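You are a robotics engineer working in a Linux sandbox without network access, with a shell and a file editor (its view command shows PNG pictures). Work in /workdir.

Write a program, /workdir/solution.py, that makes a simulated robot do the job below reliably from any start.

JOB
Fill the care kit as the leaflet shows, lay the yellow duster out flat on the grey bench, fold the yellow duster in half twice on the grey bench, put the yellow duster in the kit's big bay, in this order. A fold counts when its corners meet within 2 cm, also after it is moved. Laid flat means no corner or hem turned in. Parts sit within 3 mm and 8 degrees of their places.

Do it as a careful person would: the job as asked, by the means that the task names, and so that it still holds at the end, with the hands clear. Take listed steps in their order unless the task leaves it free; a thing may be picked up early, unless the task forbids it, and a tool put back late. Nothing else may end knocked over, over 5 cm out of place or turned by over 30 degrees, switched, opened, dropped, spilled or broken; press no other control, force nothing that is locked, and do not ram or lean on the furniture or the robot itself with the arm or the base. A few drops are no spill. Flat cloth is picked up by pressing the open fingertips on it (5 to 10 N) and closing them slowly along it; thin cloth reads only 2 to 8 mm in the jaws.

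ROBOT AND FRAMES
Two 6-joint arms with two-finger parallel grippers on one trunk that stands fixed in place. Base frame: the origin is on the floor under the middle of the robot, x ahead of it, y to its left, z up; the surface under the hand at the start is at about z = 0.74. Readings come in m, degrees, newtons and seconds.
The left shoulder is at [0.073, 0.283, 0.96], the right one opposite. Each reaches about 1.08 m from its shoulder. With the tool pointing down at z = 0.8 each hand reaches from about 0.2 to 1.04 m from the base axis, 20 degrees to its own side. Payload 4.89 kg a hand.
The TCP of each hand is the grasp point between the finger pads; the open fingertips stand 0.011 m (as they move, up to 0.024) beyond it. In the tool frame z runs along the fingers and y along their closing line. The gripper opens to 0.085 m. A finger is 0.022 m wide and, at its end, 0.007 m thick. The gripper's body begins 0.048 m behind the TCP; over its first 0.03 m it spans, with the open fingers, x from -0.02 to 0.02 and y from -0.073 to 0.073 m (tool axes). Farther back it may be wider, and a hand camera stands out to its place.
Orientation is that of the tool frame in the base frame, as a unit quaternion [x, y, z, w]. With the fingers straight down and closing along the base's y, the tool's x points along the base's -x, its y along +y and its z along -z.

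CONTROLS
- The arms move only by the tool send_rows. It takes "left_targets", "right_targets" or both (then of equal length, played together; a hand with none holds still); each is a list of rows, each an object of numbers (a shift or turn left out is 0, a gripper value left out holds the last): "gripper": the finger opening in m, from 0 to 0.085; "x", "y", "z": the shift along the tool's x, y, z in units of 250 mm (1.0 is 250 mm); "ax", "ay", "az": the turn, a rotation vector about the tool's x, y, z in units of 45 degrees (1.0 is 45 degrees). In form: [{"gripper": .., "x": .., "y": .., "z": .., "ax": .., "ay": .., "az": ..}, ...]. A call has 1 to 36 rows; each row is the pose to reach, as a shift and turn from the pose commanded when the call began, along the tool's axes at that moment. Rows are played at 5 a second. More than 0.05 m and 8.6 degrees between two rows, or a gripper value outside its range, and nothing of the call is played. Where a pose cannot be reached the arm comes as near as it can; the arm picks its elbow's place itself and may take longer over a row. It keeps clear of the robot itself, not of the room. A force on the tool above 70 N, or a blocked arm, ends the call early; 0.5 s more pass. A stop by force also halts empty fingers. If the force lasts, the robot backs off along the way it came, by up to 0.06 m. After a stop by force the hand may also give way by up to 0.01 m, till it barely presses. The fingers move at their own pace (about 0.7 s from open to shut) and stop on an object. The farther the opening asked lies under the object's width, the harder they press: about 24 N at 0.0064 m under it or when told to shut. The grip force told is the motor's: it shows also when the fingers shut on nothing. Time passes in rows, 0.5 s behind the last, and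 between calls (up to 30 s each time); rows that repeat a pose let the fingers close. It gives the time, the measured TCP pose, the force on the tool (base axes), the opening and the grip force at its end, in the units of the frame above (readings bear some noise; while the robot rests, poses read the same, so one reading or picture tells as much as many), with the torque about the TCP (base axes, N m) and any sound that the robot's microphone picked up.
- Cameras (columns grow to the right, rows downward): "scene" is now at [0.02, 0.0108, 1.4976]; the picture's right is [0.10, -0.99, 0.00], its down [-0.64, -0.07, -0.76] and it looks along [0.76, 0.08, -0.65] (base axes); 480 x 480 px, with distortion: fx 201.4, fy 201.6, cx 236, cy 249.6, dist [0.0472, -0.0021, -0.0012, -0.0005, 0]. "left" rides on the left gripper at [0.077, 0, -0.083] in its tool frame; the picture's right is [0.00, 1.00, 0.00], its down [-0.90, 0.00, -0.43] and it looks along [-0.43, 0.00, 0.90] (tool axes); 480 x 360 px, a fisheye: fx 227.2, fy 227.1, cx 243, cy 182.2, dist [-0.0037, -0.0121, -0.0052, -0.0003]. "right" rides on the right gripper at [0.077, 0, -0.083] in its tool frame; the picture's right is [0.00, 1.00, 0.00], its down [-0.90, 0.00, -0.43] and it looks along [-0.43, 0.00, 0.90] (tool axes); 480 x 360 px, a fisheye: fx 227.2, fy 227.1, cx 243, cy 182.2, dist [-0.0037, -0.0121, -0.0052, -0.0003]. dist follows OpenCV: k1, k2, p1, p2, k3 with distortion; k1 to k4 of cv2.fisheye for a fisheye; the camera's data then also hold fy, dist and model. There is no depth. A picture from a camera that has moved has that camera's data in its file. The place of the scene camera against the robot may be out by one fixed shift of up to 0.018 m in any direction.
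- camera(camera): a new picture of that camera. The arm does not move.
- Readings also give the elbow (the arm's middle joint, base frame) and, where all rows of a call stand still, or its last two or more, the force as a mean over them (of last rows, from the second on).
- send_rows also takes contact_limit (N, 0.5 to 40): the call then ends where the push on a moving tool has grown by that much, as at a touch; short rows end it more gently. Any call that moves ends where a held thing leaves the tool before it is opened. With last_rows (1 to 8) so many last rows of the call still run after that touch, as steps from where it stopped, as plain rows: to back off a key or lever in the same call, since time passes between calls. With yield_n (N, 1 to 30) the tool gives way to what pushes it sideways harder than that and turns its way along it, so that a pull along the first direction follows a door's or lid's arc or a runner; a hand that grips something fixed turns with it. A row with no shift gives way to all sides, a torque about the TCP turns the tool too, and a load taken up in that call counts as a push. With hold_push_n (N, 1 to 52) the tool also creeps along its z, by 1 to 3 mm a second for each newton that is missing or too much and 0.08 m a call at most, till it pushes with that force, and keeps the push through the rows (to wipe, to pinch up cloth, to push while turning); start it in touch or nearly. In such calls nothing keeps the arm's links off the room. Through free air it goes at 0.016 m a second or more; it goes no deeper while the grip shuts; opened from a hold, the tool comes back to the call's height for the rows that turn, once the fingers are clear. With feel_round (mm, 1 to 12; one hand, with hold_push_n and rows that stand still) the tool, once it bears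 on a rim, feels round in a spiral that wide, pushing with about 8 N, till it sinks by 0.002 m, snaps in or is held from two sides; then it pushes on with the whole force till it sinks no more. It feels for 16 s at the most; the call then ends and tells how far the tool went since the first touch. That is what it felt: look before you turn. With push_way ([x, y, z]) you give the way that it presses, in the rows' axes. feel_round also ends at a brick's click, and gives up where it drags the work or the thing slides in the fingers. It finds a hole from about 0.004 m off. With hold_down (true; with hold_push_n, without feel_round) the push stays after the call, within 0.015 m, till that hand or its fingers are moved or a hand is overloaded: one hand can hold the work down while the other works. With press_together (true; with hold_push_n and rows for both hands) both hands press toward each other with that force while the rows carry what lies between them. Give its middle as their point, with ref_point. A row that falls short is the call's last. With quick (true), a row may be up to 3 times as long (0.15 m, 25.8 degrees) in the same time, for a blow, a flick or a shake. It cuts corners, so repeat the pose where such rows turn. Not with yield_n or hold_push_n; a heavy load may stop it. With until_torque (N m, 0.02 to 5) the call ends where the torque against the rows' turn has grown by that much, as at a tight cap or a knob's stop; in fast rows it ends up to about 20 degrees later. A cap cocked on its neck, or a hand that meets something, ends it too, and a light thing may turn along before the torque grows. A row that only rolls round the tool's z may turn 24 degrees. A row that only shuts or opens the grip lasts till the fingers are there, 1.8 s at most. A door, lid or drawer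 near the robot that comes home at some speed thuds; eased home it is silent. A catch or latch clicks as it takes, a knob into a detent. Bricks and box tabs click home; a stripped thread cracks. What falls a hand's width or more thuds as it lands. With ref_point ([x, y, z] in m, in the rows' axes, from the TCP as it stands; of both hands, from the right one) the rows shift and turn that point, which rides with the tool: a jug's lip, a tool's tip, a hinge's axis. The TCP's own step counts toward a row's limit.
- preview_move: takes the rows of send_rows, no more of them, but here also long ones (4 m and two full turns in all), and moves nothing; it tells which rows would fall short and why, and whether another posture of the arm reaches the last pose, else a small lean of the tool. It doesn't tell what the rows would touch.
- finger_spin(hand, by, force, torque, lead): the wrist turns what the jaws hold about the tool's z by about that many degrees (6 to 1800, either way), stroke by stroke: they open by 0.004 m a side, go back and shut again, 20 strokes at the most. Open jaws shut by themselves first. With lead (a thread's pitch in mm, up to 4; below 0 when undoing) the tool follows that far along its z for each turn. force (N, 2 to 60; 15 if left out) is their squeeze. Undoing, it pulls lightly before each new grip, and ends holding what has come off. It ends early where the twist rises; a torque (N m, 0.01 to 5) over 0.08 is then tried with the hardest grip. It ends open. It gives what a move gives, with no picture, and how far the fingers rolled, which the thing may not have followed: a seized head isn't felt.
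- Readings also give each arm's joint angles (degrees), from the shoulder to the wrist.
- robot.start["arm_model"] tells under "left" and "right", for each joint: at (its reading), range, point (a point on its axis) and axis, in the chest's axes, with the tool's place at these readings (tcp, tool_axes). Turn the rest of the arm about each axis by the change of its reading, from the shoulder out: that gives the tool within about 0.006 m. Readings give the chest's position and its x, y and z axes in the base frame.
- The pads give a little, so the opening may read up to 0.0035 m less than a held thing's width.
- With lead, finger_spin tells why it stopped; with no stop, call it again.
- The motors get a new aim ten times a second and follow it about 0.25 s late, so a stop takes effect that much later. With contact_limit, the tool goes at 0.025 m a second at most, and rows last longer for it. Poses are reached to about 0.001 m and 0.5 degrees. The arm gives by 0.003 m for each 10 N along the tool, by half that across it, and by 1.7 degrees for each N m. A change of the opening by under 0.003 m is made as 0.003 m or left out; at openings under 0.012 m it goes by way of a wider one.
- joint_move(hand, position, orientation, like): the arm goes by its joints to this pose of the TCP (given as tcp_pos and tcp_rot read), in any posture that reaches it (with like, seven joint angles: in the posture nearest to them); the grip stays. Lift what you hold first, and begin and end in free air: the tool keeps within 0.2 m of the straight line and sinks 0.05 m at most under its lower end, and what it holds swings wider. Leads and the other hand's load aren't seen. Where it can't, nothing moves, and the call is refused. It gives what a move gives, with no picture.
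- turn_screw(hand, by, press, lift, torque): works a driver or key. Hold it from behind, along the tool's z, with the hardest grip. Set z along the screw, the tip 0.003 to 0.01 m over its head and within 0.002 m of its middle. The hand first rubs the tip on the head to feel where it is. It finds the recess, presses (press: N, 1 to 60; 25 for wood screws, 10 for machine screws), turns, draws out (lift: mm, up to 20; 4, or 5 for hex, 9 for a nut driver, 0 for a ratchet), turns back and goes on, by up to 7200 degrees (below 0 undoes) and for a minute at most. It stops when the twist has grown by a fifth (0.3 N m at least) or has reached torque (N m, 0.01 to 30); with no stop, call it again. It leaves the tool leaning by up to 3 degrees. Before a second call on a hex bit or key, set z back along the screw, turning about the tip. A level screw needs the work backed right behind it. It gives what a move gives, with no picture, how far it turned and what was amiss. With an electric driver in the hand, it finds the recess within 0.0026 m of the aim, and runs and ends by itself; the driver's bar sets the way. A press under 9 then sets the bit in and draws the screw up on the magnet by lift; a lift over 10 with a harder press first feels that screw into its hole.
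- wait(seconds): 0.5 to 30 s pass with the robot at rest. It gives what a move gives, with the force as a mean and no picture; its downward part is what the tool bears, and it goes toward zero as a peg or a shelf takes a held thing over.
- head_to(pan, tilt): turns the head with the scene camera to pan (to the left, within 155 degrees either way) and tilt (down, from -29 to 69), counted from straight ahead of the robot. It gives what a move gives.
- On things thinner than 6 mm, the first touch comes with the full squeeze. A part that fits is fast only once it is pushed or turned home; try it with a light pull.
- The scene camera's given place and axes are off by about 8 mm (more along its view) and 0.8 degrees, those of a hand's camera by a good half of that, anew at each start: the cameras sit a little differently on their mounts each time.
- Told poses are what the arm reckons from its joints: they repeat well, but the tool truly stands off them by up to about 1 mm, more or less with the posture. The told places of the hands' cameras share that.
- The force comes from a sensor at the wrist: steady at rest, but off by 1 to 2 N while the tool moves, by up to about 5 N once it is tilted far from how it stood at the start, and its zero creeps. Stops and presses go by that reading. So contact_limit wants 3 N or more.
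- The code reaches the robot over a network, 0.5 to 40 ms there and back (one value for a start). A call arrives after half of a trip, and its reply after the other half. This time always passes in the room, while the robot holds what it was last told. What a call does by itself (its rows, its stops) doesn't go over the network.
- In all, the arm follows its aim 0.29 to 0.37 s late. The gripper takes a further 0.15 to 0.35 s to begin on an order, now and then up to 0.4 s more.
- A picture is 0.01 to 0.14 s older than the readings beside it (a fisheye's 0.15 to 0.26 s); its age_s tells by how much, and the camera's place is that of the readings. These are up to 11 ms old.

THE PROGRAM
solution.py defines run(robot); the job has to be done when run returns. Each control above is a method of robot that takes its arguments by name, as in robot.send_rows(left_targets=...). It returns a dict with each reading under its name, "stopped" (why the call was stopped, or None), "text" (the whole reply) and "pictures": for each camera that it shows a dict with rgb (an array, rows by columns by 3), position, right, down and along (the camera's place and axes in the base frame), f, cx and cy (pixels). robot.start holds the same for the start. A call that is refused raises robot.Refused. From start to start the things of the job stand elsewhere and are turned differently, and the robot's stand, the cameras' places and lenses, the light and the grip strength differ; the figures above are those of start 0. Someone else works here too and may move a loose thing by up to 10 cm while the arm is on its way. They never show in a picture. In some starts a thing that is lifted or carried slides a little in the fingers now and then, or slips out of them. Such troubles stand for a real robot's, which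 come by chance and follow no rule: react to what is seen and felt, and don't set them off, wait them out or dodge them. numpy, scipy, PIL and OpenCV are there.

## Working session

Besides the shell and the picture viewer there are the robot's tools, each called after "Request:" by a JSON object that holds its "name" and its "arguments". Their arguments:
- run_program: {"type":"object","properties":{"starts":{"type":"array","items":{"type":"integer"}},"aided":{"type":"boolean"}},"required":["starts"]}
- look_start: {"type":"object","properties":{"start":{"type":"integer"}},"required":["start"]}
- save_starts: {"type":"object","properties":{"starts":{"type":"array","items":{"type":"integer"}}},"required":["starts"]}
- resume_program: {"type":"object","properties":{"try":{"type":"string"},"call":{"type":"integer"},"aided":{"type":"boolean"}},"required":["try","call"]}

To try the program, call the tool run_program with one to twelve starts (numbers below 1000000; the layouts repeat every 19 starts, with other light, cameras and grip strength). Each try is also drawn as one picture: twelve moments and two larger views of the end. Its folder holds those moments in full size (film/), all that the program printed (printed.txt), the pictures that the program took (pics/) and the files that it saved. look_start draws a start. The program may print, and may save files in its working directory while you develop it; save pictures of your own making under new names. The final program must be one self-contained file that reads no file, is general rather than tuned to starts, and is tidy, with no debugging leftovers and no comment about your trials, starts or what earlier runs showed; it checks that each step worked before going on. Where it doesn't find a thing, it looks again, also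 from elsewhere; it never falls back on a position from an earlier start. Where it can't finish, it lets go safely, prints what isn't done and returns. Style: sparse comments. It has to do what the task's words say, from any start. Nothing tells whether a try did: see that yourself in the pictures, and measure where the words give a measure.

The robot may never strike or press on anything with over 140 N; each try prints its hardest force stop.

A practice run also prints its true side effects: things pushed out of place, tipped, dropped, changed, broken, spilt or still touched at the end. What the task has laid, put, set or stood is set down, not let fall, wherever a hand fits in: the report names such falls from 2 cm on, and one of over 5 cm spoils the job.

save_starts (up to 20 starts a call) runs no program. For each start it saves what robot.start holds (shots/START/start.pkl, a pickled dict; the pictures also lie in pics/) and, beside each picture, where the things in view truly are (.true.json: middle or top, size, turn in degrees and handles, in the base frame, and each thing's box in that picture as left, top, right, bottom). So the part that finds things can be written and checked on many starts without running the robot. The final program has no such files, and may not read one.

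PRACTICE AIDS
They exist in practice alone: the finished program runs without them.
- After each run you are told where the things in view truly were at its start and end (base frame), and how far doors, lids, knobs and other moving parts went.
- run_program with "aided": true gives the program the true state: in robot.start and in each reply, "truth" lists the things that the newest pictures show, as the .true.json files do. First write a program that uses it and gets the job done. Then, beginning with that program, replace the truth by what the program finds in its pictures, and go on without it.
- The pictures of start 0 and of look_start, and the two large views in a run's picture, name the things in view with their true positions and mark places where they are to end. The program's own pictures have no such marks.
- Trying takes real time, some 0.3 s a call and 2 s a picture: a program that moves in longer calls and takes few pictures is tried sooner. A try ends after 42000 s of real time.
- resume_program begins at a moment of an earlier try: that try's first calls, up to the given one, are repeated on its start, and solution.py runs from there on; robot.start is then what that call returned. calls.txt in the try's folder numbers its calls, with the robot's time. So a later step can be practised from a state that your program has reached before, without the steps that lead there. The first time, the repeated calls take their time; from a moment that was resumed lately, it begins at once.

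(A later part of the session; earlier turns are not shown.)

```bash
cd /workdir; cat src/b4_scene.py; cat src/b5_kit.py
```

```text
# ---------------------------------------------------------------- the scene

class Scene:
    """What is known of the bench, and moves that keep clear of it."""

    def __init__(self, rig):
        self.rig, self.parts = rig, {}
        self.duster = np.zeros((0, 3))
        self.tray = self.board = self.leaflet = None

    def survey(self):
        """Finds the things on the bench, and where the cameras really sit on the hands."""
        for x, y in (0.56, 0.3), (0.68, 0.34), (0.5, 0.36), (0.62, 0.2):
            high = {arm: at([x, arm.sign * y], 1.07) for arm in self.rig.arms}
            self.rig.move({arm: [(at(arm.p, max(arm.p[2], 1.06)),), (p, arm.leaning(p, down()), OPEN)]
                           for arm, p in high.items()}, rest=2)
            try:
                return self.find_things(*map(self.rig.look, self.rig.arms))
            except Trouble as trouble:
                print("survey:", trouble)
        raise Lost("the things on the bench could not be made out")

    def calibrate(self, arm, slab, views):
        fit([slab], views, reaches=np.geomspace(0.01, 0.001, 10), mount=arm.mount)
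        if slab.sharp < 0.7:
            arm.mount[:] = 0
            raise Trouble("the %s camera's views do not agree" % arm.side)

    def find_things(self, left_view, right_view):
        left, right = self.rig.arms
        views = [left_view, right_view]
        self.tray = Tray.find([left_view], Grid([0.3, -0.2], [1.2, 0.8], 0.004))
        if self.tray is None or self.tray.sharp < 0.45:
            raise Trouble("the tray is not in sight")
        beside = Grid([0.3, -0.8], [1.2, self.tray.p[1] - 0.3], 0.004)
        self.board = Board.find([right_view], beside)
        if self.board is None or self.board.sharp < 0.3:
            raise Trouble("the parts board is not in sight")
        self.front, self.end = bench_edges(views, self.tray)
        behind = Grid([self.front + 0.25, -0.6], [self.front + 0.75, 0.7], 0.004)
        self.leaflet = Leaflet.find(views, behind)
        left.parked = at([0.42, min(0.5, self.end - 0.2)], 1.02), down()
        self.update()

        holes = self.tray.place((0.06, 0), BENCH)
        of_tray = self.views(left, [(holes - [0.06, 0, 0], 0, 0.27), (holes, 75, 0.14), (holes, -75, 0.14),
                                    (holes + [0.03, 0, 0], 0, 0.14)])
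        self.calibrate(left, self.tray, [left_view, *of_tray])
        self.park(left)
        of_parts = self.views(right, [(self.board.p + [x, y, 0], yaw, height) for x, y, yaw, height in (
            (-0.06, 0, 0, 0.26), (0, -0.03, 80, 0.21), (0, 0.03, -80, 0.21), (0.1, -0.02, 0, 0.22))])
        self.calibrate(right, self.board, [right_view, *of_parts])
        around = Grid([self.front - 0.03, self.board.p[1] - 0.3], self.board.p + 0.33, 0.003)
        found = sum((search(name, of_parts, around) for name in HOLES), [])
        for part in sorted(found, key=lambda part: -part.mark):
            if part.mark > SURE and part.name not in self.parts and all(
                    norm(part.p - other.p) > 0.02 for other in self.parts.values()):
                self.parts[part.name] = part
        for part in self.parts.values():
            self.seat(part)
        fit([self.board, *self.parts.values()], of_parts, reaches=(0.002, 0.001, 0.001), mount=right.mount)
        views += of_tray + of_parts
        self.front, self.end = bench_edges(views, self.tray)
        self.leaflet = Leaflet.find(views, behind)
        self.chart_duster(views)

    def chart_duster(self, views):
        grid = Grid([self.front, -0.7], [self.front + 0.55, 0.7], 0.005)
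        yellow, seen = grid.mosaic(views, [view.yellow() for view in views], BENCH + 0.01)
        mask = (yellow > 0.5) & (self.tray.outside(grid.xy) > 0.005) & (self.leaflet.outside(grid.xy) > 0.01)
        for part in self.parts.values():
            mask &= norm(grid.xy - part.p[:2]) > 0.04
        mask = cv2.morphologyEx(mask.astype(np.uint8), cv2.MORPH_OPEN, np.ones((5, 5)))
        height = np.minimum(0.03 + 2 * grid.cell * cv2.distanceTransform(mask, cv2.DIST_L2, 3), 0.08)
        cells = (mask > 0) & (np.indices(mask.shape) % 2 == 0).all(0)
        self.duster = np.vstack([np.column_stack([grid.xy[cells], BENCH + s * height[cells]]) for s in (0.4, 1)])
        self.update()

    def update(self, without=None):
        """Gathers points on all that the hands have to keep clear of."""
        skins = [part.skin(0.007)[0] for part in self.others(without)]
        self.cloud = np.vstack([self.duster, self.leaflet.skin(), *skins])

    def others(self, name):
        return [part for part in self.parts.values() if part.name != name]

    def level(self, points):
        """The height of what carries things at these places."""
        z = np.where(np.asarray(points)[..., 0] < self.front - 0.01, 0, BENCH)
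        z = np.where(self.board.solid(points), Board.top, z)
        z = np.where(self.tray.outside(points) == 0, FLOOR, z)
        return np.where(self.tray.solid(points), Tray.top, z)

    def seat(self, part):
        """Holds a part that rests on one level to that level in further fits."""
        rims = part.rims()
        levels = self.level(rims)
        sink = rims[:, 2].min() - levels.max()
        if np.ptp(levels) == 0 and abs(sink) < 0.005 and (abs(part.axis[2]) > 0.99 or abs(part.axis[2]) < 0.1):
            if abs(part.axis[2]) > 0.99:
                part.R = frame(np.sign(part.axis[2]) * UP)
                part.allow(0.02, 0.0003, 0.002)
            part.p[2] -= part.rims()[:, 2].min() - levels.max()

    def walls(self, centres, radii):
        """How far these balls stay from the wall at the bench's left end, its lamp, and the shelf over the back."""
        shelf = norm(np.maximum([self.front + 0.43, 1.28] - centres[:, ::2], 0))
        lamp = norm(np.maximum((centres - [self.front + 0.16, self.end - 0.04, 1.06]) * [1, -1, 1], 0))
        return (np.min([self.end + 0.03 - centres[:, 1], shelf, lamp], 0) - radii).min()

    def headroom(self, p, R, *openings):
        """How far the gripper stays above the bench, the board and the tray."""
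        middles, sizes = (np.vstack(v) for v in zip(*map(hand_boxes, openings)))
        points = p + (middles[:, None] + sizes[:, None] * CORNERS).reshape(-1, 3) @ R.T
        return (points[:, 2] - self.level(points)).min()

    def room(self, arm, p, R, opening, held=None):
        """The least distance from the arm, and from what it holds, to the things around; and to what is below."""
        middles, sizes = hand_boxes(opening)
        near = self.cloud[norm(self.cloud - p + 0.08 * R[:, 2]) < 0.23]
        gaps = [0.1, norm(np.maximum(abs(((near - p) @ R)[:, None] - middles) - sizes, 0)).min(initial=1)]
        centres, radii = arm.balls(p, R)
        gaps.append(self.walls(centres, radii))
        centres, radii = centres[18:54], radii[18:54]
        gaps.append((norm(self.cloud[self.cloud[:, 2] > 0.85][::3, None] - centres) - radii).min(initial=1))
        below = [self.headroom(p, R, opening), (centres[:, 2] - radii).min() - Tray.top]
        if held:
            gaps.append(held.distance(near).min(initial=1))
            below.append((held.rims()[:, 2] - self.level(held.rims())).min())
        return min(gaps), min(below)

    def travel(self, arm, p, R, opening=None, held=None, rest=2):
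        """Goes to this pose on the free level that asks for the least way up or down."""
        wide = max(arm.grip, opening or 0) if held is None else 2 * held.radius
        far = norm((p - arm.p)[:2]) > 0.1
        levels = max(arm.p[2], p[2]) + 0.012 * np.arange(-20, 25)
        for z in sorted(levels[levels > BENCH], key=lambda z: abs(z - arm.p[2]) + abs(z - p[2]) - 0.1 * z):
            ends = [(at(q, z), arm.leaning(at(q, z), S, 0.012)) for q, S in ((arm.p, arm.R), (p, R))]
            angle, pose = arm.between(*ends)
            poses = [pose(s) for s in np.linspace(0, 1, 2 + int(max(norm(p - arm.p) / 0.02, angle / 10)))]
            carried = [held and held.moved(q + S @ arm.R.T @ (held.p - arm.p) - held.p, S @ arm.R.T) for q, S in poses]
            rooms = (self.room(arm, *pose, wide, part) for pose, part in zip(poses, carried))
            if all(around > 0.012 and below > (0.075 if far else 0.012) for around, below in rooms):
                break
        else:
            raise Trouble("the %s hand has no free way" % arm.side)
        poses.append((p, R))
        if p is not arm.parked[0] and min(self.rig.gap({arm: pose}) for pose in poses) < 0.12:
            self.park(self.rig.other(arm))
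        if min(self.rig.gap({arm: pose}) for pose in poses) < min(0.03, self.rig.gap({}) - 0.005):
            raise Trouble("the arms are in each other's way")
        self.rig.move({arm: [ends[0], (*ends[1], opening), (p, R)]}, speed=0.13 if held else 0.22, rest=rest)

    def park(self, arm):
        """Takes the arm off to its own side."""
        if norm(arm.p - arm.parked[0]) > 0.02:
            top = at(arm.p, max(arm.p[2], 0.92))
            self.rig.go(arm, top, arm.leaning(top, arm.R, 0.012))
            self.travel(arm, *arm.parked, rest=0)

    def views(self, arm, wishes):
        """Pictures from above these places (place, yaw, height of the hand), as far as the hand can get there."""
        views = []
        for xy, yaw, height in wishes:
            for back in np.arange(0, 0.3, 0.02):
                p = at(xy[:2] - back * unit(xy - arm.base)[:2], BENCH + height)
                R = arm.leaning(p, down(yaw))
                if self.rig.allows(arm, p, R) and R[2, 2] < -0.8 and min(self.room(arm, p, R, OPEN)) > 0.02:
                    self.travel(arm, p, R, OPEN)
                    views.append(self.rig.look(arm))
                    break
        if not views:
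            raise Trouble("the %s hand cannot get a view" % arm.side)
        return views

    def nearest(self, xy):
        return min(self.rig.arms, key=lambda arm: norm(arm.base[:2] - xy[:2]))


# ---------------------------------------------------------------- filling the kit

# The width that the jaws meet, and the heights on the part where its fingertips end from above and cross it aslant.
HOLDS = {"stick": (0.0156, 0.04, 0.052), "brush": (0.0288, 0.056, 0.066), "tin": (0.05, 0.021, 0.026),
         "bottle": (0.034, 0.032, 0.042)}


class Grasp:
    """A way to take a part: the hand's axes, and how far the fingertips pass the axis at some height on it."""

    def __init__(self, arm, part, R, height, past, play):
        self.arm, self.R, self.height, self.past = arm, R, height, past
        self.width = HOLDS[part.name.split()[-1]][0]
        self.opening = min(OPEN, self.width + 2 * play)
        self.aim(part)

    def aim(self, part):
        self.part = part
        crossing = part.p + part.axis * (self.height - part.height / 2)
        self.p = crossing + self.R[:, 2] * (self.past - fingertip(self.width))

    def after(self, p, spin):
        """The hand's pose that has turned the part by spin and brought its middle to p."""
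        return p + spin @ (self.p - self.part.p), spin @ self.R


class Kit:
    def __init__(self, scene):
        self.scene, self.rig = scene, scene.rig
        self.held = self.last = None
        self.doubted, self.failed = [], []

    def fill(self):
        for name in HOLES:
            if name not in self.scene.parts:
                self.seek(name, self.scene.board.p)
        for _ in range(3):
            for name in HOLES:
                if not self.is_home(name):
                    self.bring_home(name)
            if self.inspect():
                return
        raise Trouble("not all parts sit in the kit")

    def is_home(self, name):
        part = self.scene.parts.get(name)
        if part is None:
            return False
        off = part.p - self.scene.tray.seated(name).p
        return norm(off[:2]) < 0.003 and -0.007 < off[2] < 0.003 and part.axis[2] > 0.993

    def inspect(self):
        """Looks at the tray anew, and at each part in its hole."""
        scene = self.scene
        holes = scene.tray.place((0.08, 0), BENCH)
        views = scene.views(self.rig.left, [(holes, 60, 0.15), (holes, -60, 0.15), (holes + [0.03, 0, 0], 0, 0.15)])
        self.follow_tray(views)
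        for name in HOLES:
            if name not in scene.parts or scene.tray.outside(scene.parts[name].p) == 0:
                self.check_hole(name, views)
        return all(map(self.is_home, HOLES))

    def check_hole(self, name, views):
        scene = self.scene
        part = scene.tray.seated(name)
        part.allow(0.002, 0.003, 0.04)
        scene.parts.pop(name, None)
        if part.shows(views, [scene.tray, *scene.others(name)]):
            scene.parts[name] = part

    def follow_tray(self, views, others=()):
        """Fits the tray to these views, finding it anew if it was moved; tells how far it went."""
        scene, old = self.scene, self.scene.tray
        home = [name for name in HOLES if self.is_home(name)]
        tray = Tray(old.p, heading(old.R[:, 0]))
        fit([tray], views, [*others, *map(old.seated, home)], (0.003, 0.002, 0.001, 0.001))
        if tray.sharp < 0.6:
            tray = Tray.find(views, Grid(old.p - 0.35, old.p + 0.35, 0.004), others)
            if tray is None or tray.sharp < 0.55:
                raise Trouble("the tray is not in sight")
        scene.tray = tray
        scene.parts.update({name: tray.seated(name) for name in home})
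        return norm(tray.p - old.p)

    def bring_home(self, name):
        scene = self.scene
        self.last = scene.board.p
        for _ in range(14):
            try:
                if name not in scene.parts:
                    self.seek(name, self.last)
                if self.is_home(name):
                    return
                self.last = scene.parts[name].p
                scene.update(name)
                self.advance(scene.parts[name])
            except Trouble as trouble:
                print("%s: %s" % (name, trouble))
                if self.held:
                    self.abandon()
                scene.parts.pop(name, None)
            scene.update()
        raise Trouble("the %s is not in the kit" % name)

    def seek(self, name, last):
        """Looks for a part: first where it was last, then all over the bench."""
        scene = self.scene
        if scene.tray.outside(last) < 0.03:
            self.inspect()
        sweep = [at([scene.front + x, y], 0) for x in (0.13, 0.32, 0.5) for y in scene.end - np.arange(0.12, 1.2, 0.25)]
        sweep = [place for place in sweep if scene.leaflet.outside(place) > 0.02]
        for place in (last, *sorted(sweep, key=lambda p: norm(p[:2] - last[:2]))):
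            if name in scene.parts:
                return
            try:
                self.spot(name, place, scene.views(scene.nearest(place), [
                    (place - [0.02, 0, 0], 0, 0.23), (place - [0, 0.03, 0], 70, 0.2), (place + [0, 0.03, 0], -70, 0.2)]))
            except Trouble as trouble:
                print("%s: %s" % (name, trouble))
        if name not in scene.parts:
            raise Lost("the %s is nowhere to be seen" % name)

    def spot(self, name, place, views):
        scene, best = self.scene, SURE
        grid = Grid([max(place[0] - 0.25, scene.front - 0.03), place[1] - 0.25], place + 0.25, 0.003)
        for level, aslant in (BENCH + 0.004, False), (Tray.top, False), (BENCH + 0.004, True):
            found = search(name, views, grid, scene.others(name), level, aslant) if best < 0.68 else []
            for part in [part for part in found if not scene.leaflet.screens(part.p)][:2]:
                scene.seat(part)
                if part.settle(views, [scene.tray, *scene.others(name)], (0.002, 0.001)) > best:
                    scene.parts[name], best = part, part.mark + 0.05

    def advance(self, part):
        """One carry: into its hole if the left hand can do that, else to where and how it serves better."""
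        direct = part.axis[2] > 0.998 and self.choose_direct(part)
        if direct:
            self.take(direct[0])
            return self.insert(direct[1])
        stances = [True] if part.axis[2] > 0.7 else [True, False] if part.axis[2] > -0.7 else [False]
        for upright, anyhow in [(upright, False) for upright in stances] + [(stances[-1], True)]:
            plan = self.choose_stage(part, upright, anyhow)
            if plan:
                self.take(plan[0])
                return self.set_down(*plan[1:])
        self.failed = []
        self.scene.duster = self.scene.duster[norm(self.scene.duster - part.p) > 0.11]
        raise Trouble("no hand can take it")

    def grasps(self, part, arm, anyhow=False):
        """The ways to take the part where it is, the best first; anyhow, also those that only get it out."""
        _, tips, crossing = HOLDS[part.name.split()[-1]]
        options = []
        if abs(part.axis[2]) > 0.7:
            upright = part.axis[2] > 0
            pitches = (0, 15) if part.name == "brush" else (0, 15, 30)
            pitches = (-45, -55) if not upright else (-20, 0, 20, 40) if anyhow else pitches
            for yaw, pitch in itertools.product(range(-180, 180, 15), pitches):
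                R = aligning(UP, part.axis * np.sign(part.axis[2])) @ down(yaw, pitch)
                height = tips + 0.0003 * abs(pitch) if upright else part.height / 2
                options.append((R, height, [0] if upright else [0.012, 0], 0.0003 * abs(pitch) + 2e-5 * abs(yaw)))
        else:
            heights = part.height * np.array([0.15, 0.32, 0.5, 0.68, 0.85]) if anyhow else [crossing]
            leans, rolls = ((0, -25, 25), (0, -20, 20)) if anyhow else ((0, 42, 52), (0,))
            for height, lean, roll, side in itertools.product(heights, leans, rolls, (0, 180)):
                R = turn(part.axis, roll) @ turn(np.cross(UP, part.axis), lean) @ down(heading(part.axis) + side)
                cost = anyhow * (0.2 * abs(height - part.height / 2) + 0.0002 * abs(lean) + 0.0004 * abs(roll))
                options.append((R, height, np.arange(min(part.radius, 0.014), -0.003, -0.001), cost))
        grasps = (self.tried(arm, part, *option) for option in options)
        return sorted(filter(None, grasps), key=lambda grasp: -grasp.worth)

    def tried(self, arm, part, R, height, depths, cost):
        """The deepest and widest grasp of this kind that there is room for."""
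        for play in 0.012, 0.008, 0.004:
            deep = (Grasp(arm, part, R, height, past, play) for past in depths)
            grasp = next((g for g in deep if self.scene.headroom(g.p, R, g.width, g.opening) > 0.0015), None)
            if grasp is None:
                continue
            if any(arm is a and norm(grasp.p - p) < 0.012 and norm(rotvec(R.T @ S)) < 0.35 for a, p, S in self.failed):
                return None
            if not (arm.reaches(grasp.p, R) and self.rig.allows(arm, grasp.p - 0.04 * R[:, 2], R)):
                return None
            around, below = self.scene.room(arm, grasp.p, R, grasp.opening)
            if around > 0.002 and below > 0.001:
                grasp.worth = min(around, 0.02) + play - cost + 2 * min(grasp.past, 0.003)
                return grasp
        return None

    def choose(self, grasps, place, axis):
        """The best grasp, and the turn to go with it, that bring the part to this place and axis."""
        best, kinds = None, []
        for grasp in grasps:
            kinds.append(round(20 * grasp.R[:, 2] @ grasp.part.axis + 3 * grasp.R[:, 0] @ grasp.part.axis))
            if kinds.count(kinds[-1]) > 3:
                continue
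            arm = grasp.arm
            tipped = aligning(grasp.part.axis, axis)
            for yaw in range(-180, 180, 15) if axis[2] else [0]:
                spin = turn(UP, yaw) @ tipped
                p, R = grasp.after(place, spin)
                worth = grasp.worth - 6e-5 * abs(arm.roll(p, R)) - 1e-5 * abs(yaw)
                if R[2, 2] > -0.6 or best and worth + 0.02 < best[0]:
                    continue
                if arm.reaches(p + 0.03 * UP, R, 0.008) and self.rig.allows(arm, p - 0.04 * R[:, 2], R):
                    around, below = self.scene.room(arm, p, R, grasp.width + 0.016)
                    worth += min(around, 0.02)
                    if around > 0.004 and below > 0.002 and (not best or worth > best[0]):
                        best = worth, grasp, spin, place
        return best and best[1:]

    def choose_direct(self, part):
        return self.choose(self.grasps(part, self.rig.left), self.scene.tray.seated(part.name).p, UP)

    def free_spots(self, part, margin, arm):
        """Level places with room for the part, which this hand and the left one reach; the handiest first."""
        scene = self.scene
        xy = Grid([scene.front + 0.06, -0.4], [scene.front + 0.42, 0.5], 0.015).xy.reshape(-1, 2)
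        xy = xy[np.ptp(scene.level(xy[:, None] + margin * ring(1, 0.5)[:, :2]), axis=1) == 0]
        xy = xy[(scene.level(xy) < Tray.top) & (norm(xy - self.rig.left.base[:2]) < 0.88) & (norm(xy - arm.base[:2]) < 0.9)]
        free = np.array([norm(scene.cloud[:, :2] - spot).min() for spot in xy])
        cost = (norm(xy - part.p[:2]) + norm(xy - scene.tray.place(HOLES[part.name], 0)[:2])
                - 6 * np.minimum(free, 0.08) + 0.1 * (scene.level(xy) == Board.top))
        spots = []
        for k in np.argsort(cost):
            if free[k] > margin and all(norm(xy[k] - spot[:2]) > 0.045 for spot in (part.p, *spots)):
                spots.append(at(xy[k], scene.level(xy[k])))
        return spots[:20]

    def choose_stage(self, part, upright, anyhow):
        """A plan to put the part down, upright or lying, where the next carry will work."""
        ways = [UP] if upright else [toward(way) for way in (90, -90, 135, -135, 180, 45, -45)]
        for arm in sorted(self.rig.arms, key=lambda arm: norm(arm.base - part.p) - 0.3 * arm.sign):
            grasps = self.grasps(part, arm, anyhow)
            spots = self.free_spots(part, 0.012 + (part.radius if upright else 0.05), arm) if grasps else []
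            for spot, way in itertools.product(spots, ways):
                standing = spot + UP * part.height / 2
                later = Part(part.name, standing if upright else spot + UP * part.radius, way)
                plan = self.choose(grasps, later.p, way)
                if plan and (self.choose_direct(later) if upright else
                             any(self.choose(self.grasps(later, hand), standing, UP) for hand in self.rig.arms)):
                    return plan
        return None

    def take(self, grasp):
        scene, rig, arm, name = self.scene, self.rig, grasp.arm, grasp.part.name
        others = [scene.tray, *scene.others(name)]
        confirmed = any(norm(grasp.part.p - p) < 0.004 for p in self.doubted)
        self.failed.append((arm, grasp.p, grasp.R))
        back = grasp.R[:, 2] * (0.045 if grasp.part.radius > 0.02 else 0.07)
        scene.update()
        scene.travel(arm, grasp.p - back, arm.leaning(grasp.p - back, grasp.R, 0.008), OPEN)
        scene.update(name)
        views = []
        for opening in OPEN, grasp.opening, grasp.opening:
            views.append(rig.look(arm))
            part = grasp.part.moved(0)
            part.slack = grasp.part.slack
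            scene.seat(part)
            if part.shows(views, others) and (confirmed or part.moved(0).shows(views[-1:], others)):
                grasp.aim(part)
            elif not confirmed:
                self.doubted.append(grasp.part.p)
                self.failed.pop()
                raise Trouble("it does not show where it was")
            if opening == OPEN:
                rig.go(arm, grasp.p - 0.6 * back, grasp.R, grasp.opening, rest=1)
            if norm(grasp.p - arm.p) < 0.0012:
                break
            self.held = grasp
            if rig.go(arm, grasp.p, rest=2, contact_limit=6):
                raise Trouble("the hand touched something on its way to it")
        self.held, self.doubted = grasp, []
        rig.go(arm, grip=0, rest=1)
        if not -0.011 < arm.width - grasp.width < 0.003:
            raise Trouble("the jaws did not close on it")
        grasp.p, grasp.R = arm.tcp, arm.axes
        grasp.part.p -= grasp.R[:, 1] * ((grasp.part.p - grasp.p) @ grasp.R[:, 1])
        del scene.parts[name]
        rig.go(arm, arm.p + 0.012 * UP, speed=0.06)
        self.failed = []

    def carried(self):
        """The held part, where the hand has it now."""
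        grasp, arm = self.held, self.held.arm
        spin = arm.R @ grasp.R.T
        return grasp.part.moved(arm.p + spin @ (grasp.part.p - grasp.p) - grasp.part.p, spin)

    def holds(self):
        return self.held.arm.grip == 0 and self.held.arm.width > self.held.width - 0.012

    def lower(self, depth, speed=0.008):
        """Goes down until the part bears on something; tells whether it does."""
        arm = self.held.arm
        stopped = self.rig.go(arm, arm.p - depth * UP, speed=speed, contact_limit=3.5)
        if stopped:
            self.rig.go(arm, rest=1)
        if not self.holds():
            raise Trouble("it slipped out of the hand")
        return bool(stopped)

    def set_down(self, spin, place):
        self.scene.travel(self.held.arm, *self.held.after(place + 0.02 * UP, spin), held=self.carried())
        self.lower(0.032)
        self.let_go()

    def insert(self, spin):
        scene, grasp, arm = self.scene, self.held, self.held.arm
        name = grasp.part.name
        for radius in 3, 5, 7:
            scene.travel(arm, *grasp.after(scene.tray.seated(name).p + (DEPTH + 0.018) * UP, spin), held=self.carried())
            went = self.follow_tray([self.rig.look(arm)], [self.carried()])
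            scene.update(name)
            if went < 0.01 and self.enter(*grasp.after(scene.tray.seated(name).p, spin), radius):
                break
        else:
            print("%s: it does not find its hole" % name)
            return self.set_aside()
        self.let_go()
        view = self.rig.look(arm)
        self.follow_tray([view])
        self.check_hole(name, [view])
        if not self.is_home(name):
            self.inspect()

    def enter(self, p, R, radius):
        """Feels the part into the hole, on whose floor it stands at this pose; tells whether it got there."""
        rig, arm = self.rig, self.held.arm

        def arrived():
            high = arm.tcp[2] - p[2]
            return high < 0.0035 or high < DEPTH - 0.002 and self.looks_seated()

        rig.go(arm, at(p, arm.p[2]), R, rest=1)
        for high, speed in (DEPTH + 0.002, 0.01), (DEPTH - 0.004, 0.004), (-0.004, 0.008):
            if self.lower(arm.p[2] - p[2] - high, speed):
                break
        if arrived():
            return True
        rig.play({arm: [(arm.p, arm.R, 0)] * 4}, hold_push_n=7, feel_round=radius, push_way=(R.T @ -UP).tolist())
        rig.go(arm, arm.p + 0.002 * UP)
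        self.lower(max(arm.p[2] - p[2], 0) + 0.006, 0.005)
        if arrived():
            return True
        rig.go(arm, at(arm.p, p[2] + DEPTH + 0.018), speed=0.03)
        return False

    def looks_seated(self):
        """Whether the held part shows on its hole's floor, rather than higher up."""
        scene, name = self.scene, self.held.part.name
        view = self.rig.look(self.held.arm)
        parts = [scene.tray.seated(name).moved(high * UP) for high in (0, 0.008, DEPTH)]
        for part in parts:
            part.allow(0.001, 0.002, 0.02)
            part.settle([view], [scene.tray, *scene.others(name)], (0.002, 0.001))
        return parts[0].sharp > max([0.5] + [part.sharp for part in parts if part.p[2] > parts[0].p[2] + 0.004])

    def set_aside(self):
        grasp = self.held
        for spot in self.free_spots(self.carried(), 0.012 + grasp.part.radius, grasp.arm):
            plan = self.choose([grasp], spot + UP * grasp.part.height / 2, UP)
            if plan:
                return self.set_down(*plan[1:])
        raise Trouble("there is no room to set it aside")

    def let_go(self):
        grasp, arm = self.held, self.held.arm
        self.rig.settle(arm)
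        self.rig.go(arm, arm.p + UP * np.clip(0.0003 * arm.force[2] - 0.0003, 0, 0.005))
        part = self.carried()
        self.rig.go(arm, grip=min(OPEN, grasp.width + 0.016), rest=1)
        self.held, self.last = None, part.p
        part.p[2] += np.clip(self.scene.level(part.p) - part.rims()[:, 2].min(), -0.016, 0)
        self.scene.seat(part)
        self.scene.parts[part.name] = part
        p = arm.p - arm.R[:, 2] * (0.04 if part.radius > 0.02 else 0.062)
        self.rig.move({arm: [(arm.p - 0.03 * arm.R[:, 2],), (p, arm.leaning(p, arm.R, 0.008)), (None, None, OPEN)]},
                      speed=0.1, rest=1)

    def abandon(self):
        """Puts down whatever is still in the hand, and backs away."""
        arm = self.held.arm
        self.rig.settle(arm)
        self.rig.go(arm, rest=2)
        if self.holds():
            self.lower(np.clip(self.carried().rims()[:, 2].min() - BENCH + 0.01, 0.005, 0.2))
        self.let_go()
```

```bash
cd /workdir/dev; for f in mk.sh kitlog.py clothlog.py resumed.py snaphooks.py exp22.py exp14.py nextpar.py lick.py crop.py cs.py; do echo "=== $f"; cat $f; done; cat queue.txt; ls ../runs | tail -20
```

```text
=== mk.sh
#!/bin/bash
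# dev build: sources + logging hooks + experiment
cd /workdir; (cat src/*.py; echo; echo "import sys; sys.path.insert(0,'/workdir/dev')"; for f in "$@"; do cat dev/$f; done) > solution.py; python3 -m py_compile solution.py && python3 -m pyflakes solution.py 2>/dev/null | grep -v "may be undefined\|unable to detect" | head
=== kitlog.py
from dbg import *
TN=dict(zip(HOLES,['cream filler stick','orange filler stick','brown filler stick','black filler stick','round wax brush','green wax tin','red wax tin','oil bottle']))
SPY=[None]
def mm(v): return np.round(np.array(v)*1000,1).tolist()
def err(part):
    t=SPY[0].T.get(TN[part.name])
    return 'no truth' if not t else 'err %s tilt %.0f/%s'%(mm(part.p-t['centre']),np.degrees(np.arccos(np.clip(part.axis[2],-1,1))),t['tilt'])
def hook(cls,name,before=None,after=None):
    f=getattr(cls,name)
    def g(self,*a,**k):
        if before: before(self,*a,**k)
        r=f(self,*a,**k)
        if after: after(self,r,*a,**k)
        return r
    setattr(cls,name,g)
say=lambda *a:SPY[0].say(*a)
def ang(R): return 'yaw %.0f lean %.0f'%(heading(R[:,1])-90,np.degrees(np.arccos(min(1,-R[2,2]))))
hook(Scene,'survey',after=lambda s,r:[say('front',round(s.front,3),'tray',s.tray.p,round(s.tray.sharp,2),'board',round(s.board.sharp,2),'leaflet',s.leaflet.p,round(heading(s.leaflet.R[:,0])),round(s.leaflet.sharp,2),(SPY[0].T.get('care kit leaflet') or {}).get('centre'),mm(s.rig.left.mount),mm(s.rig.right.mount))]+[print('    ',p.name,round(p.mark,2),err(p)) for p in s.parts.values()])
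hook(Kit,'take',before=lambda s,g:say('TAKE',g.part.name,g.arm.side,g.part.p,ang(g.R),'open',round(g.opening,3),'worth',round(g.worth,3)),after=lambda s,r,g:say('  took w',g.arm.width,'mark %.2f'%g.part.mark,err(g.part)))
hook(Kit,'enter',before=lambda s,*a:say('  hold in hand',err(s.carried()),'w',s.held.arm.width))
hook(Kit,'looks_seated',after=lambda s,r:say('  SEATED',r,err(s.scene.tray.seated(s.held.part.name))))
hook(Kit,'set_down',before=lambda s,spin,place:say('SET',place,ang(spin@s.held.R)))
hook(Kit,'insert',before=lambda s,spin:say('INSERT',ang(spin@s.held.R)),after=lambda s,r,spin:[say('  home',s.is_home(p.name),'mark %.2f'%p.mark,mm(p.p-s.scene.tray.seated(p.name).p),err(p)) for p in list(s.scene.parts.values())[-1:]])
hook(Kit,'follow_tray',after=lambda s,r,*a:say('  tray went',mm(r),round(s.scene.tray.sharp,2)))
hook(Kit,'lower',after=lambda s,r,*a:say('  lower',r,'foot',mm(s.carried().rims()[:,2].min()-BENCH),s.held.arm.force))
hook(Kit,'seek',before=lambda s,n,l:say('SEEK',n,l),after=lambda s,r,n,l:say('  found',s.scene.parts[n].p,'%.2f'%s.scene.parts[n].mark,err(s.scene.parts[n])))
hook(Kit,'inspect',after=lambda s,r:say('INSPECT',r,[(round(float(p.mark),2),mm(norm(p.p-s.scene.tray.seated(p.name).p)),round(np.degrees(np.arccos(p.axis[2])))) for p in s.scene.parts.values() if hasattr(p,'mark')]))
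hook(Kit,'abandon',before=lambda s:say('ABANDON'))


def dump(s,*a):
    sc=s.scene; pickle.dump(dict(parts={n:(p.p,p.axis) for n,p in sc.parts.items()},duster=sc.duster,front=sc.front,end=sc.end,slabs=[(t.p,heading(t.R[:,0])) for t in (sc.tray,sc.board,sc.leaflet)]),open('scene%d.pkl'%SPY[0].n,'wb'))
hook(Kit,'choose_stage',after=lambda s,r,p,u,anyhow:anyhow and (say('ANYHOW',bool(r)),dump(s)))
=== clothlog.py
REC=[]
def pv(v): return (v.rgb,v.p,v.R,v.focal,v.middle,v.k,v.hand)
_oi=Outline.__init__
def oi(s,views,grid,allowed,z):
    t=SPY[0].duster(); sc=SC[0]
    REC.append(dict(n=SPY[0].n,views=[pv(v) for v in views],low=grid.low,shape=grid.shape,allowed=np.packbits(allowed),z=z,true=t,front=sc.front,tray=(sc.tray.p,heading(sc.tray.R[:,0])),stage=STAGE[0],last=DU[0].last))
    pickle.dump(REC,open('looks.pkl','wb'))
    _oi(s,views,grid,allowed,z)
    c=np.array(t[0]); d=norm(c[:,None]-c)
    say('LOOK',STAGE[0],'area %.2f'%s.area,'open',t[1],'whole',int(s.whole),'sides',mm(s.sides()),'flaw',mm(s.flaw()),'true',mm([d[0,1],d[1,2],d[2,3],d[3,0],d[0,2],d[1,3]]),'top',t[2],'' if STAGE[0]=='spread' else '\n      CORNERS %s quad %s'%(np.round(c*1000).astype(int).tolist(),np.round(s.quad[:,:2]*1000).astype(int).tolist()))
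Outline.__init__=oi
STAGE=['']; SC=[None]; DU=[None]
for nm in ('spread','fold','fold_again','turn_round','stow'): hook(Duster,nm,before=lambda s,*a,nm=nm:STAGE.__setitem__(0,nm))
hook(Duster,'__init__',before=lambda s,sc:(SC.__setitem__(0,sc),DU.__setitem__(0,s)))
def _g(s,spots,*a):
    REC[-1]['spots']=[p+R[:,2]*0.02 for p,R in spots.values()]; pickle.dump(REC,open('looks.pkl','wb'))
hook(Duster,'gather',before=_g)
hook(Duster,'drag_out',before=lambda s,spots,l,apart,yaws,away:say('DRAG away',away,'apart %.3f'%apart,list(yaws.values()),[ang(R) for p,R in spots.values()]))
for nm in ('release','smooth'): hook(Duster,nm,before=lambda s,*a:say('  release apart %.3f'%norm(s.arms[0].p-s.arms[1].p),[a.width for a in s.arms]))
hook(Duster,'unfurl',before=lambda s,*a:say('UNFURL'))
_p=Rig.play
def p2(s,rows,**o):
    r=_p(s,rows,**o)
    if 'hold_push_n' in o and 'feel_round' not in o: say('  pinch z',np.array([a.tcp[2] for a in rows]),[a.width for a in rows],np.array([a.force for a in rows]).round(1).tolist())
    if r and not o: say('  SHORT',r,[(a.side,a.tcp,rows[a][-1][0],round(a.roll(a.tcp,a.axes)),np.degrees(norm(rotvec(a.axes.T@rows[a][-1][1]))).round()) for a in rows],'gap',s.gap({}))
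    return r
Rig.play=p2
hook(Duster,'let_go',before=lambda s:say('  LETGO',[a.width for a in s.arms]))
=== resumed.py
import re
def resumed(robot,run):
    spy=SPY[0]=Spy(robot); rig=Rig(spy); sc=Scene(rig)
    l=[l for l in open(f'/workdir/runs/{run}/log.txt') if ' front ' in l][0]
    v=[np.array([float(x) for x in re.split(r'[, ]+',m.strip()) if x]) for m in re.findall(r'\[([-\d., ]+)\]',l)]
    sc.front=float(re.search(r'front (\S+)',l)[1]); sc.tray=Tray(v[0],0); sc.end=v[0][1]+.315
    sc.leaflet=Leaflet(v[1],float(re.search(r'leaflet \[.*?\] (\S+)',l)[1])); sc.board=Board([v[0][0],v[0][1]-.645],0)
    rig.left.mount[:]=v[-2]/1000; rig.right.mount[:]=v[-1]/1000; rig.left.parked=at([.42,min(.5,sc.end-.2)],1.02),down()
    sc.parts={n:sc.tray.seated(n) for n in HOLES}
    for a in rig.arms: a.grip=round(a.width,3) if a.width>.015 else 0
    return Duster(sc)
=== snaphooks.py
NS=[0]
def snap(tag,cams=('left','right')):
    spy=SPY[0]; ims=[]
    for c in cams:
        rgb=np.asarray(spy.camera(camera=c)['pictures'][c]['rgb']); ims.append(rgb[::-1,::-1] if c!='scene' else rgb[60:420])
    t=spy.duster(); c=np.array(t[0]); say('SNAP',tag,np.round(c*1000).astype(int).tolist(),t[1:],[a.width for a in DU[0].arms],[np.round((a.tcp+TIP*a.axes[:,2])*1000).astype(int).tolist() for a in DU[0].arms])
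    im=np.ascontiguousarray(np.vstack(ims)[...,::-1]); cv2.putText(im,tag,(115,50),0,.6,(0,255,0),2); cv2.imwrite('snap%02d.png'%NS[0],im); NS[0]+=1
hook(Duster,'scoop',after=lambda s,r,o:snap('scooped'))
hook(Duster,'release',before=lambda s,*a:STAGE[0] in('fold_again','stow') and snap('laid'))
=== exp22.py
@quiet
def run(robot):
    d=resumed(robot,'036_start34'); STAGE[0]='fold'
    d.check=lambda *a:None
    d.stow(d.turn_round(d.fold_again(d.look(BENCH+.004))))
=== exp14.py
@quiet
def run(robot):
    spy=SPY[0]=Spy(robot); rig=Rig(spy); scene=Scene(rig); scene.survey()
    scene.parts={n:scene.tray.seated(n) for n in HOLES}
    d=Duster(scene); o=d.spread()
    try: d.stow(d.fold_again(d.fold(o))); say('ALL DONE')
    except Trouble as t: say('FAILED',t); d.let_go(); d.look()
=== nextpar.py
def nextpar():
    L=open('/workdir/dev/queue.txt').read().strip().split('\n'); open('/workdir/dev/queue.txt','w').write('\n'.join(L[1:])+'\n'); print('PAR',L[0]); return eval('dict(%s)'%L[0])
=== lick.py
def lick(self,outline,bite=.04,v=.018,t0=24,inset=(.018,.014),force=7,film=0,h=.003,**k):
    rig=self.rig; a,b,c,e=outline.quad; inward=unit(c+e-a-b); across=unit(a-b); X=np.array([1.,0,0])
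    def P(arm,I,w,tilt,yaw=0):
        R=turn(UP,yaw)@turn([0,-1,0],tilt)@down(-90*arm.sign)
        return I-R[:,2]*fingertip(w)-R[:,1]*arm.sign*w/2,R
    w0=(bite+.011)/np.cos(np.radians(t0)); yaw=heading(across)-90
    I={arm:at(p+bite*inward,BENCH+.014) for arm,p in zip(self.arms,(a-inset[0]*across,b+inset[1]*across))}
    apart=norm(I[rig.left]-I[rig.right]); mid=(I[rig.left][1]+I[rig.right][1])/2
    spots={arm:P(arm,I[arm],w0,0,yaw) for arm in self.arms}
    route=self.approach(spots,w0); self.follow(route[1:-1],.2,1); rig.move({a:[s] for a,s in spots.items()},.06,1)
    rig.play({a:[(a.p,a.R,w0)]*12 for a in self.arms},hold_push_n=force)
    z={a:BENCH+.014+a.p[2]-spots[a][0][2] for a in self.arms}; say('inner z',mm([q-BENCH for q in z.values()]))
    I={arm:np.array([self.front-v+bite,mid+arm.sign*apart/2,z[arm]]) for arm in self.arms}
    rig.move({a:[(*P(a,I[a],w0,0),w0)] for a in self.arms},.03,1)
    rig.move({a:[(*P(a,I[a],w0,t),w0) for t in np.linspace(0,t0,5)[1:]] for a in self.arms},.03,1); snap('tilted',('left',)*2)
    w1=bite*np.cos(np.radians(t0))+.001
    steps=[(w,t0) for w in np.linspace(w0,w1,5)[1:]]+[(w1-.003*i,t) for i,t in ((1,t0-4),(2,t0-8),(3,t0-13),(3,4),(4,-2),(5,-5),(6,-4),(7,-2))]
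    prev=(w0,t0); rows={a:[] for a in self.arms}
    for i,(w,t) in enumerate(steps):
        for a in self.arms: rows[a]+=[(*P(a,I[a],prev[0],(prev[1]+t)/2),w),(*P(a,I[a],w,t),w)]
        prev=(w,t)
        if film and i in (3,5,7,9):
            rig.play(rows); rows={a:[] for a in self.arms}; snap('w%.0f t%d'%(w*1000,t),('left',)*2); print('      ',rig.left.force,rig.right.force)
    for a in self.arms: rows[a]+=[(*P(a,I[a]+.001*UP,w,0),0) for w in (prev[0],.006,.004,.004)]
    rig.play(rows)
    rig.move({a:[(a.p+.012*UP,None,0)] for a in self.arms},.05,1); snap('licked')
    return apart
=== crop.py
import sys,cv2,glob,numpy as np
# crop.py dir cols scale x0 y0 x1 y1 [a b]
d,cols,sc=sys.argv[1],int(sys.argv[2]),float(sys.argv[3]); x0,y0,x1,y1=map(int,sys.argv[4:8])
fs=sorted(glob.glob(d+'/snap*.png')); fs=[fs[int(k)] for k in sys.argv[8:]] or fs
ims=[cv2.resize(cv2.imread(f)[y0:y1,x0:x1],None,fx=sc,fy=sc,interpolation=cv2.INTER_CUBIC) for f in fs]
while len(ims)%cols: ims.append(ims[0]*0)
cv2.imwrite('/workdir/dev/a.png',np.vstack([np.hstack(ims[i:i+cols]) for i in range(0,len(ims),cols)]))
=== cs.py
import sys,glob,re,os
# short cloth log
for d in sorted(glob.glob(f'/workdir/runs/{sys.argv[1]}_start*'),key=lambda d:int(d.split('start')[1])):
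    out=[]
    for l in open(d+'/log.txt'):
        if 'LOOK' in l:
            st=l.split('LOOK ')[1].split()[0]; out.append(re.search(r'open (\S+)',l)[1].lstrip('0')+('' if st=='spread' else '('+st+')')+('' if 'whole 1' in l else 'w'))
        elif 'DRAG' in l: out.append('A' if 'away True' in l else 'T')
        elif 'UNFURL' in l: out.append('U')
        elif l.startswith('duster:'): out.append('<'+l[8:].strip()[:34]+'>')
        elif 'FAILED' in l or 'DONE' in l or re.match(r'\S*(Error|Trouble|Lost|Refused)',l): out.append('!'+l.strip()[-50:])
    print(d.split('start')[1],' '.join(out))

036_start26
036_start3
036_start34
036_start35
036_start36
036_start37
036_start41
037_start34
038_start34
039_start34
040_start34
041_start34
042_start34
043_start34
044_start34
045_start34
046_start34
047_start34
048_start34
049_start34
```

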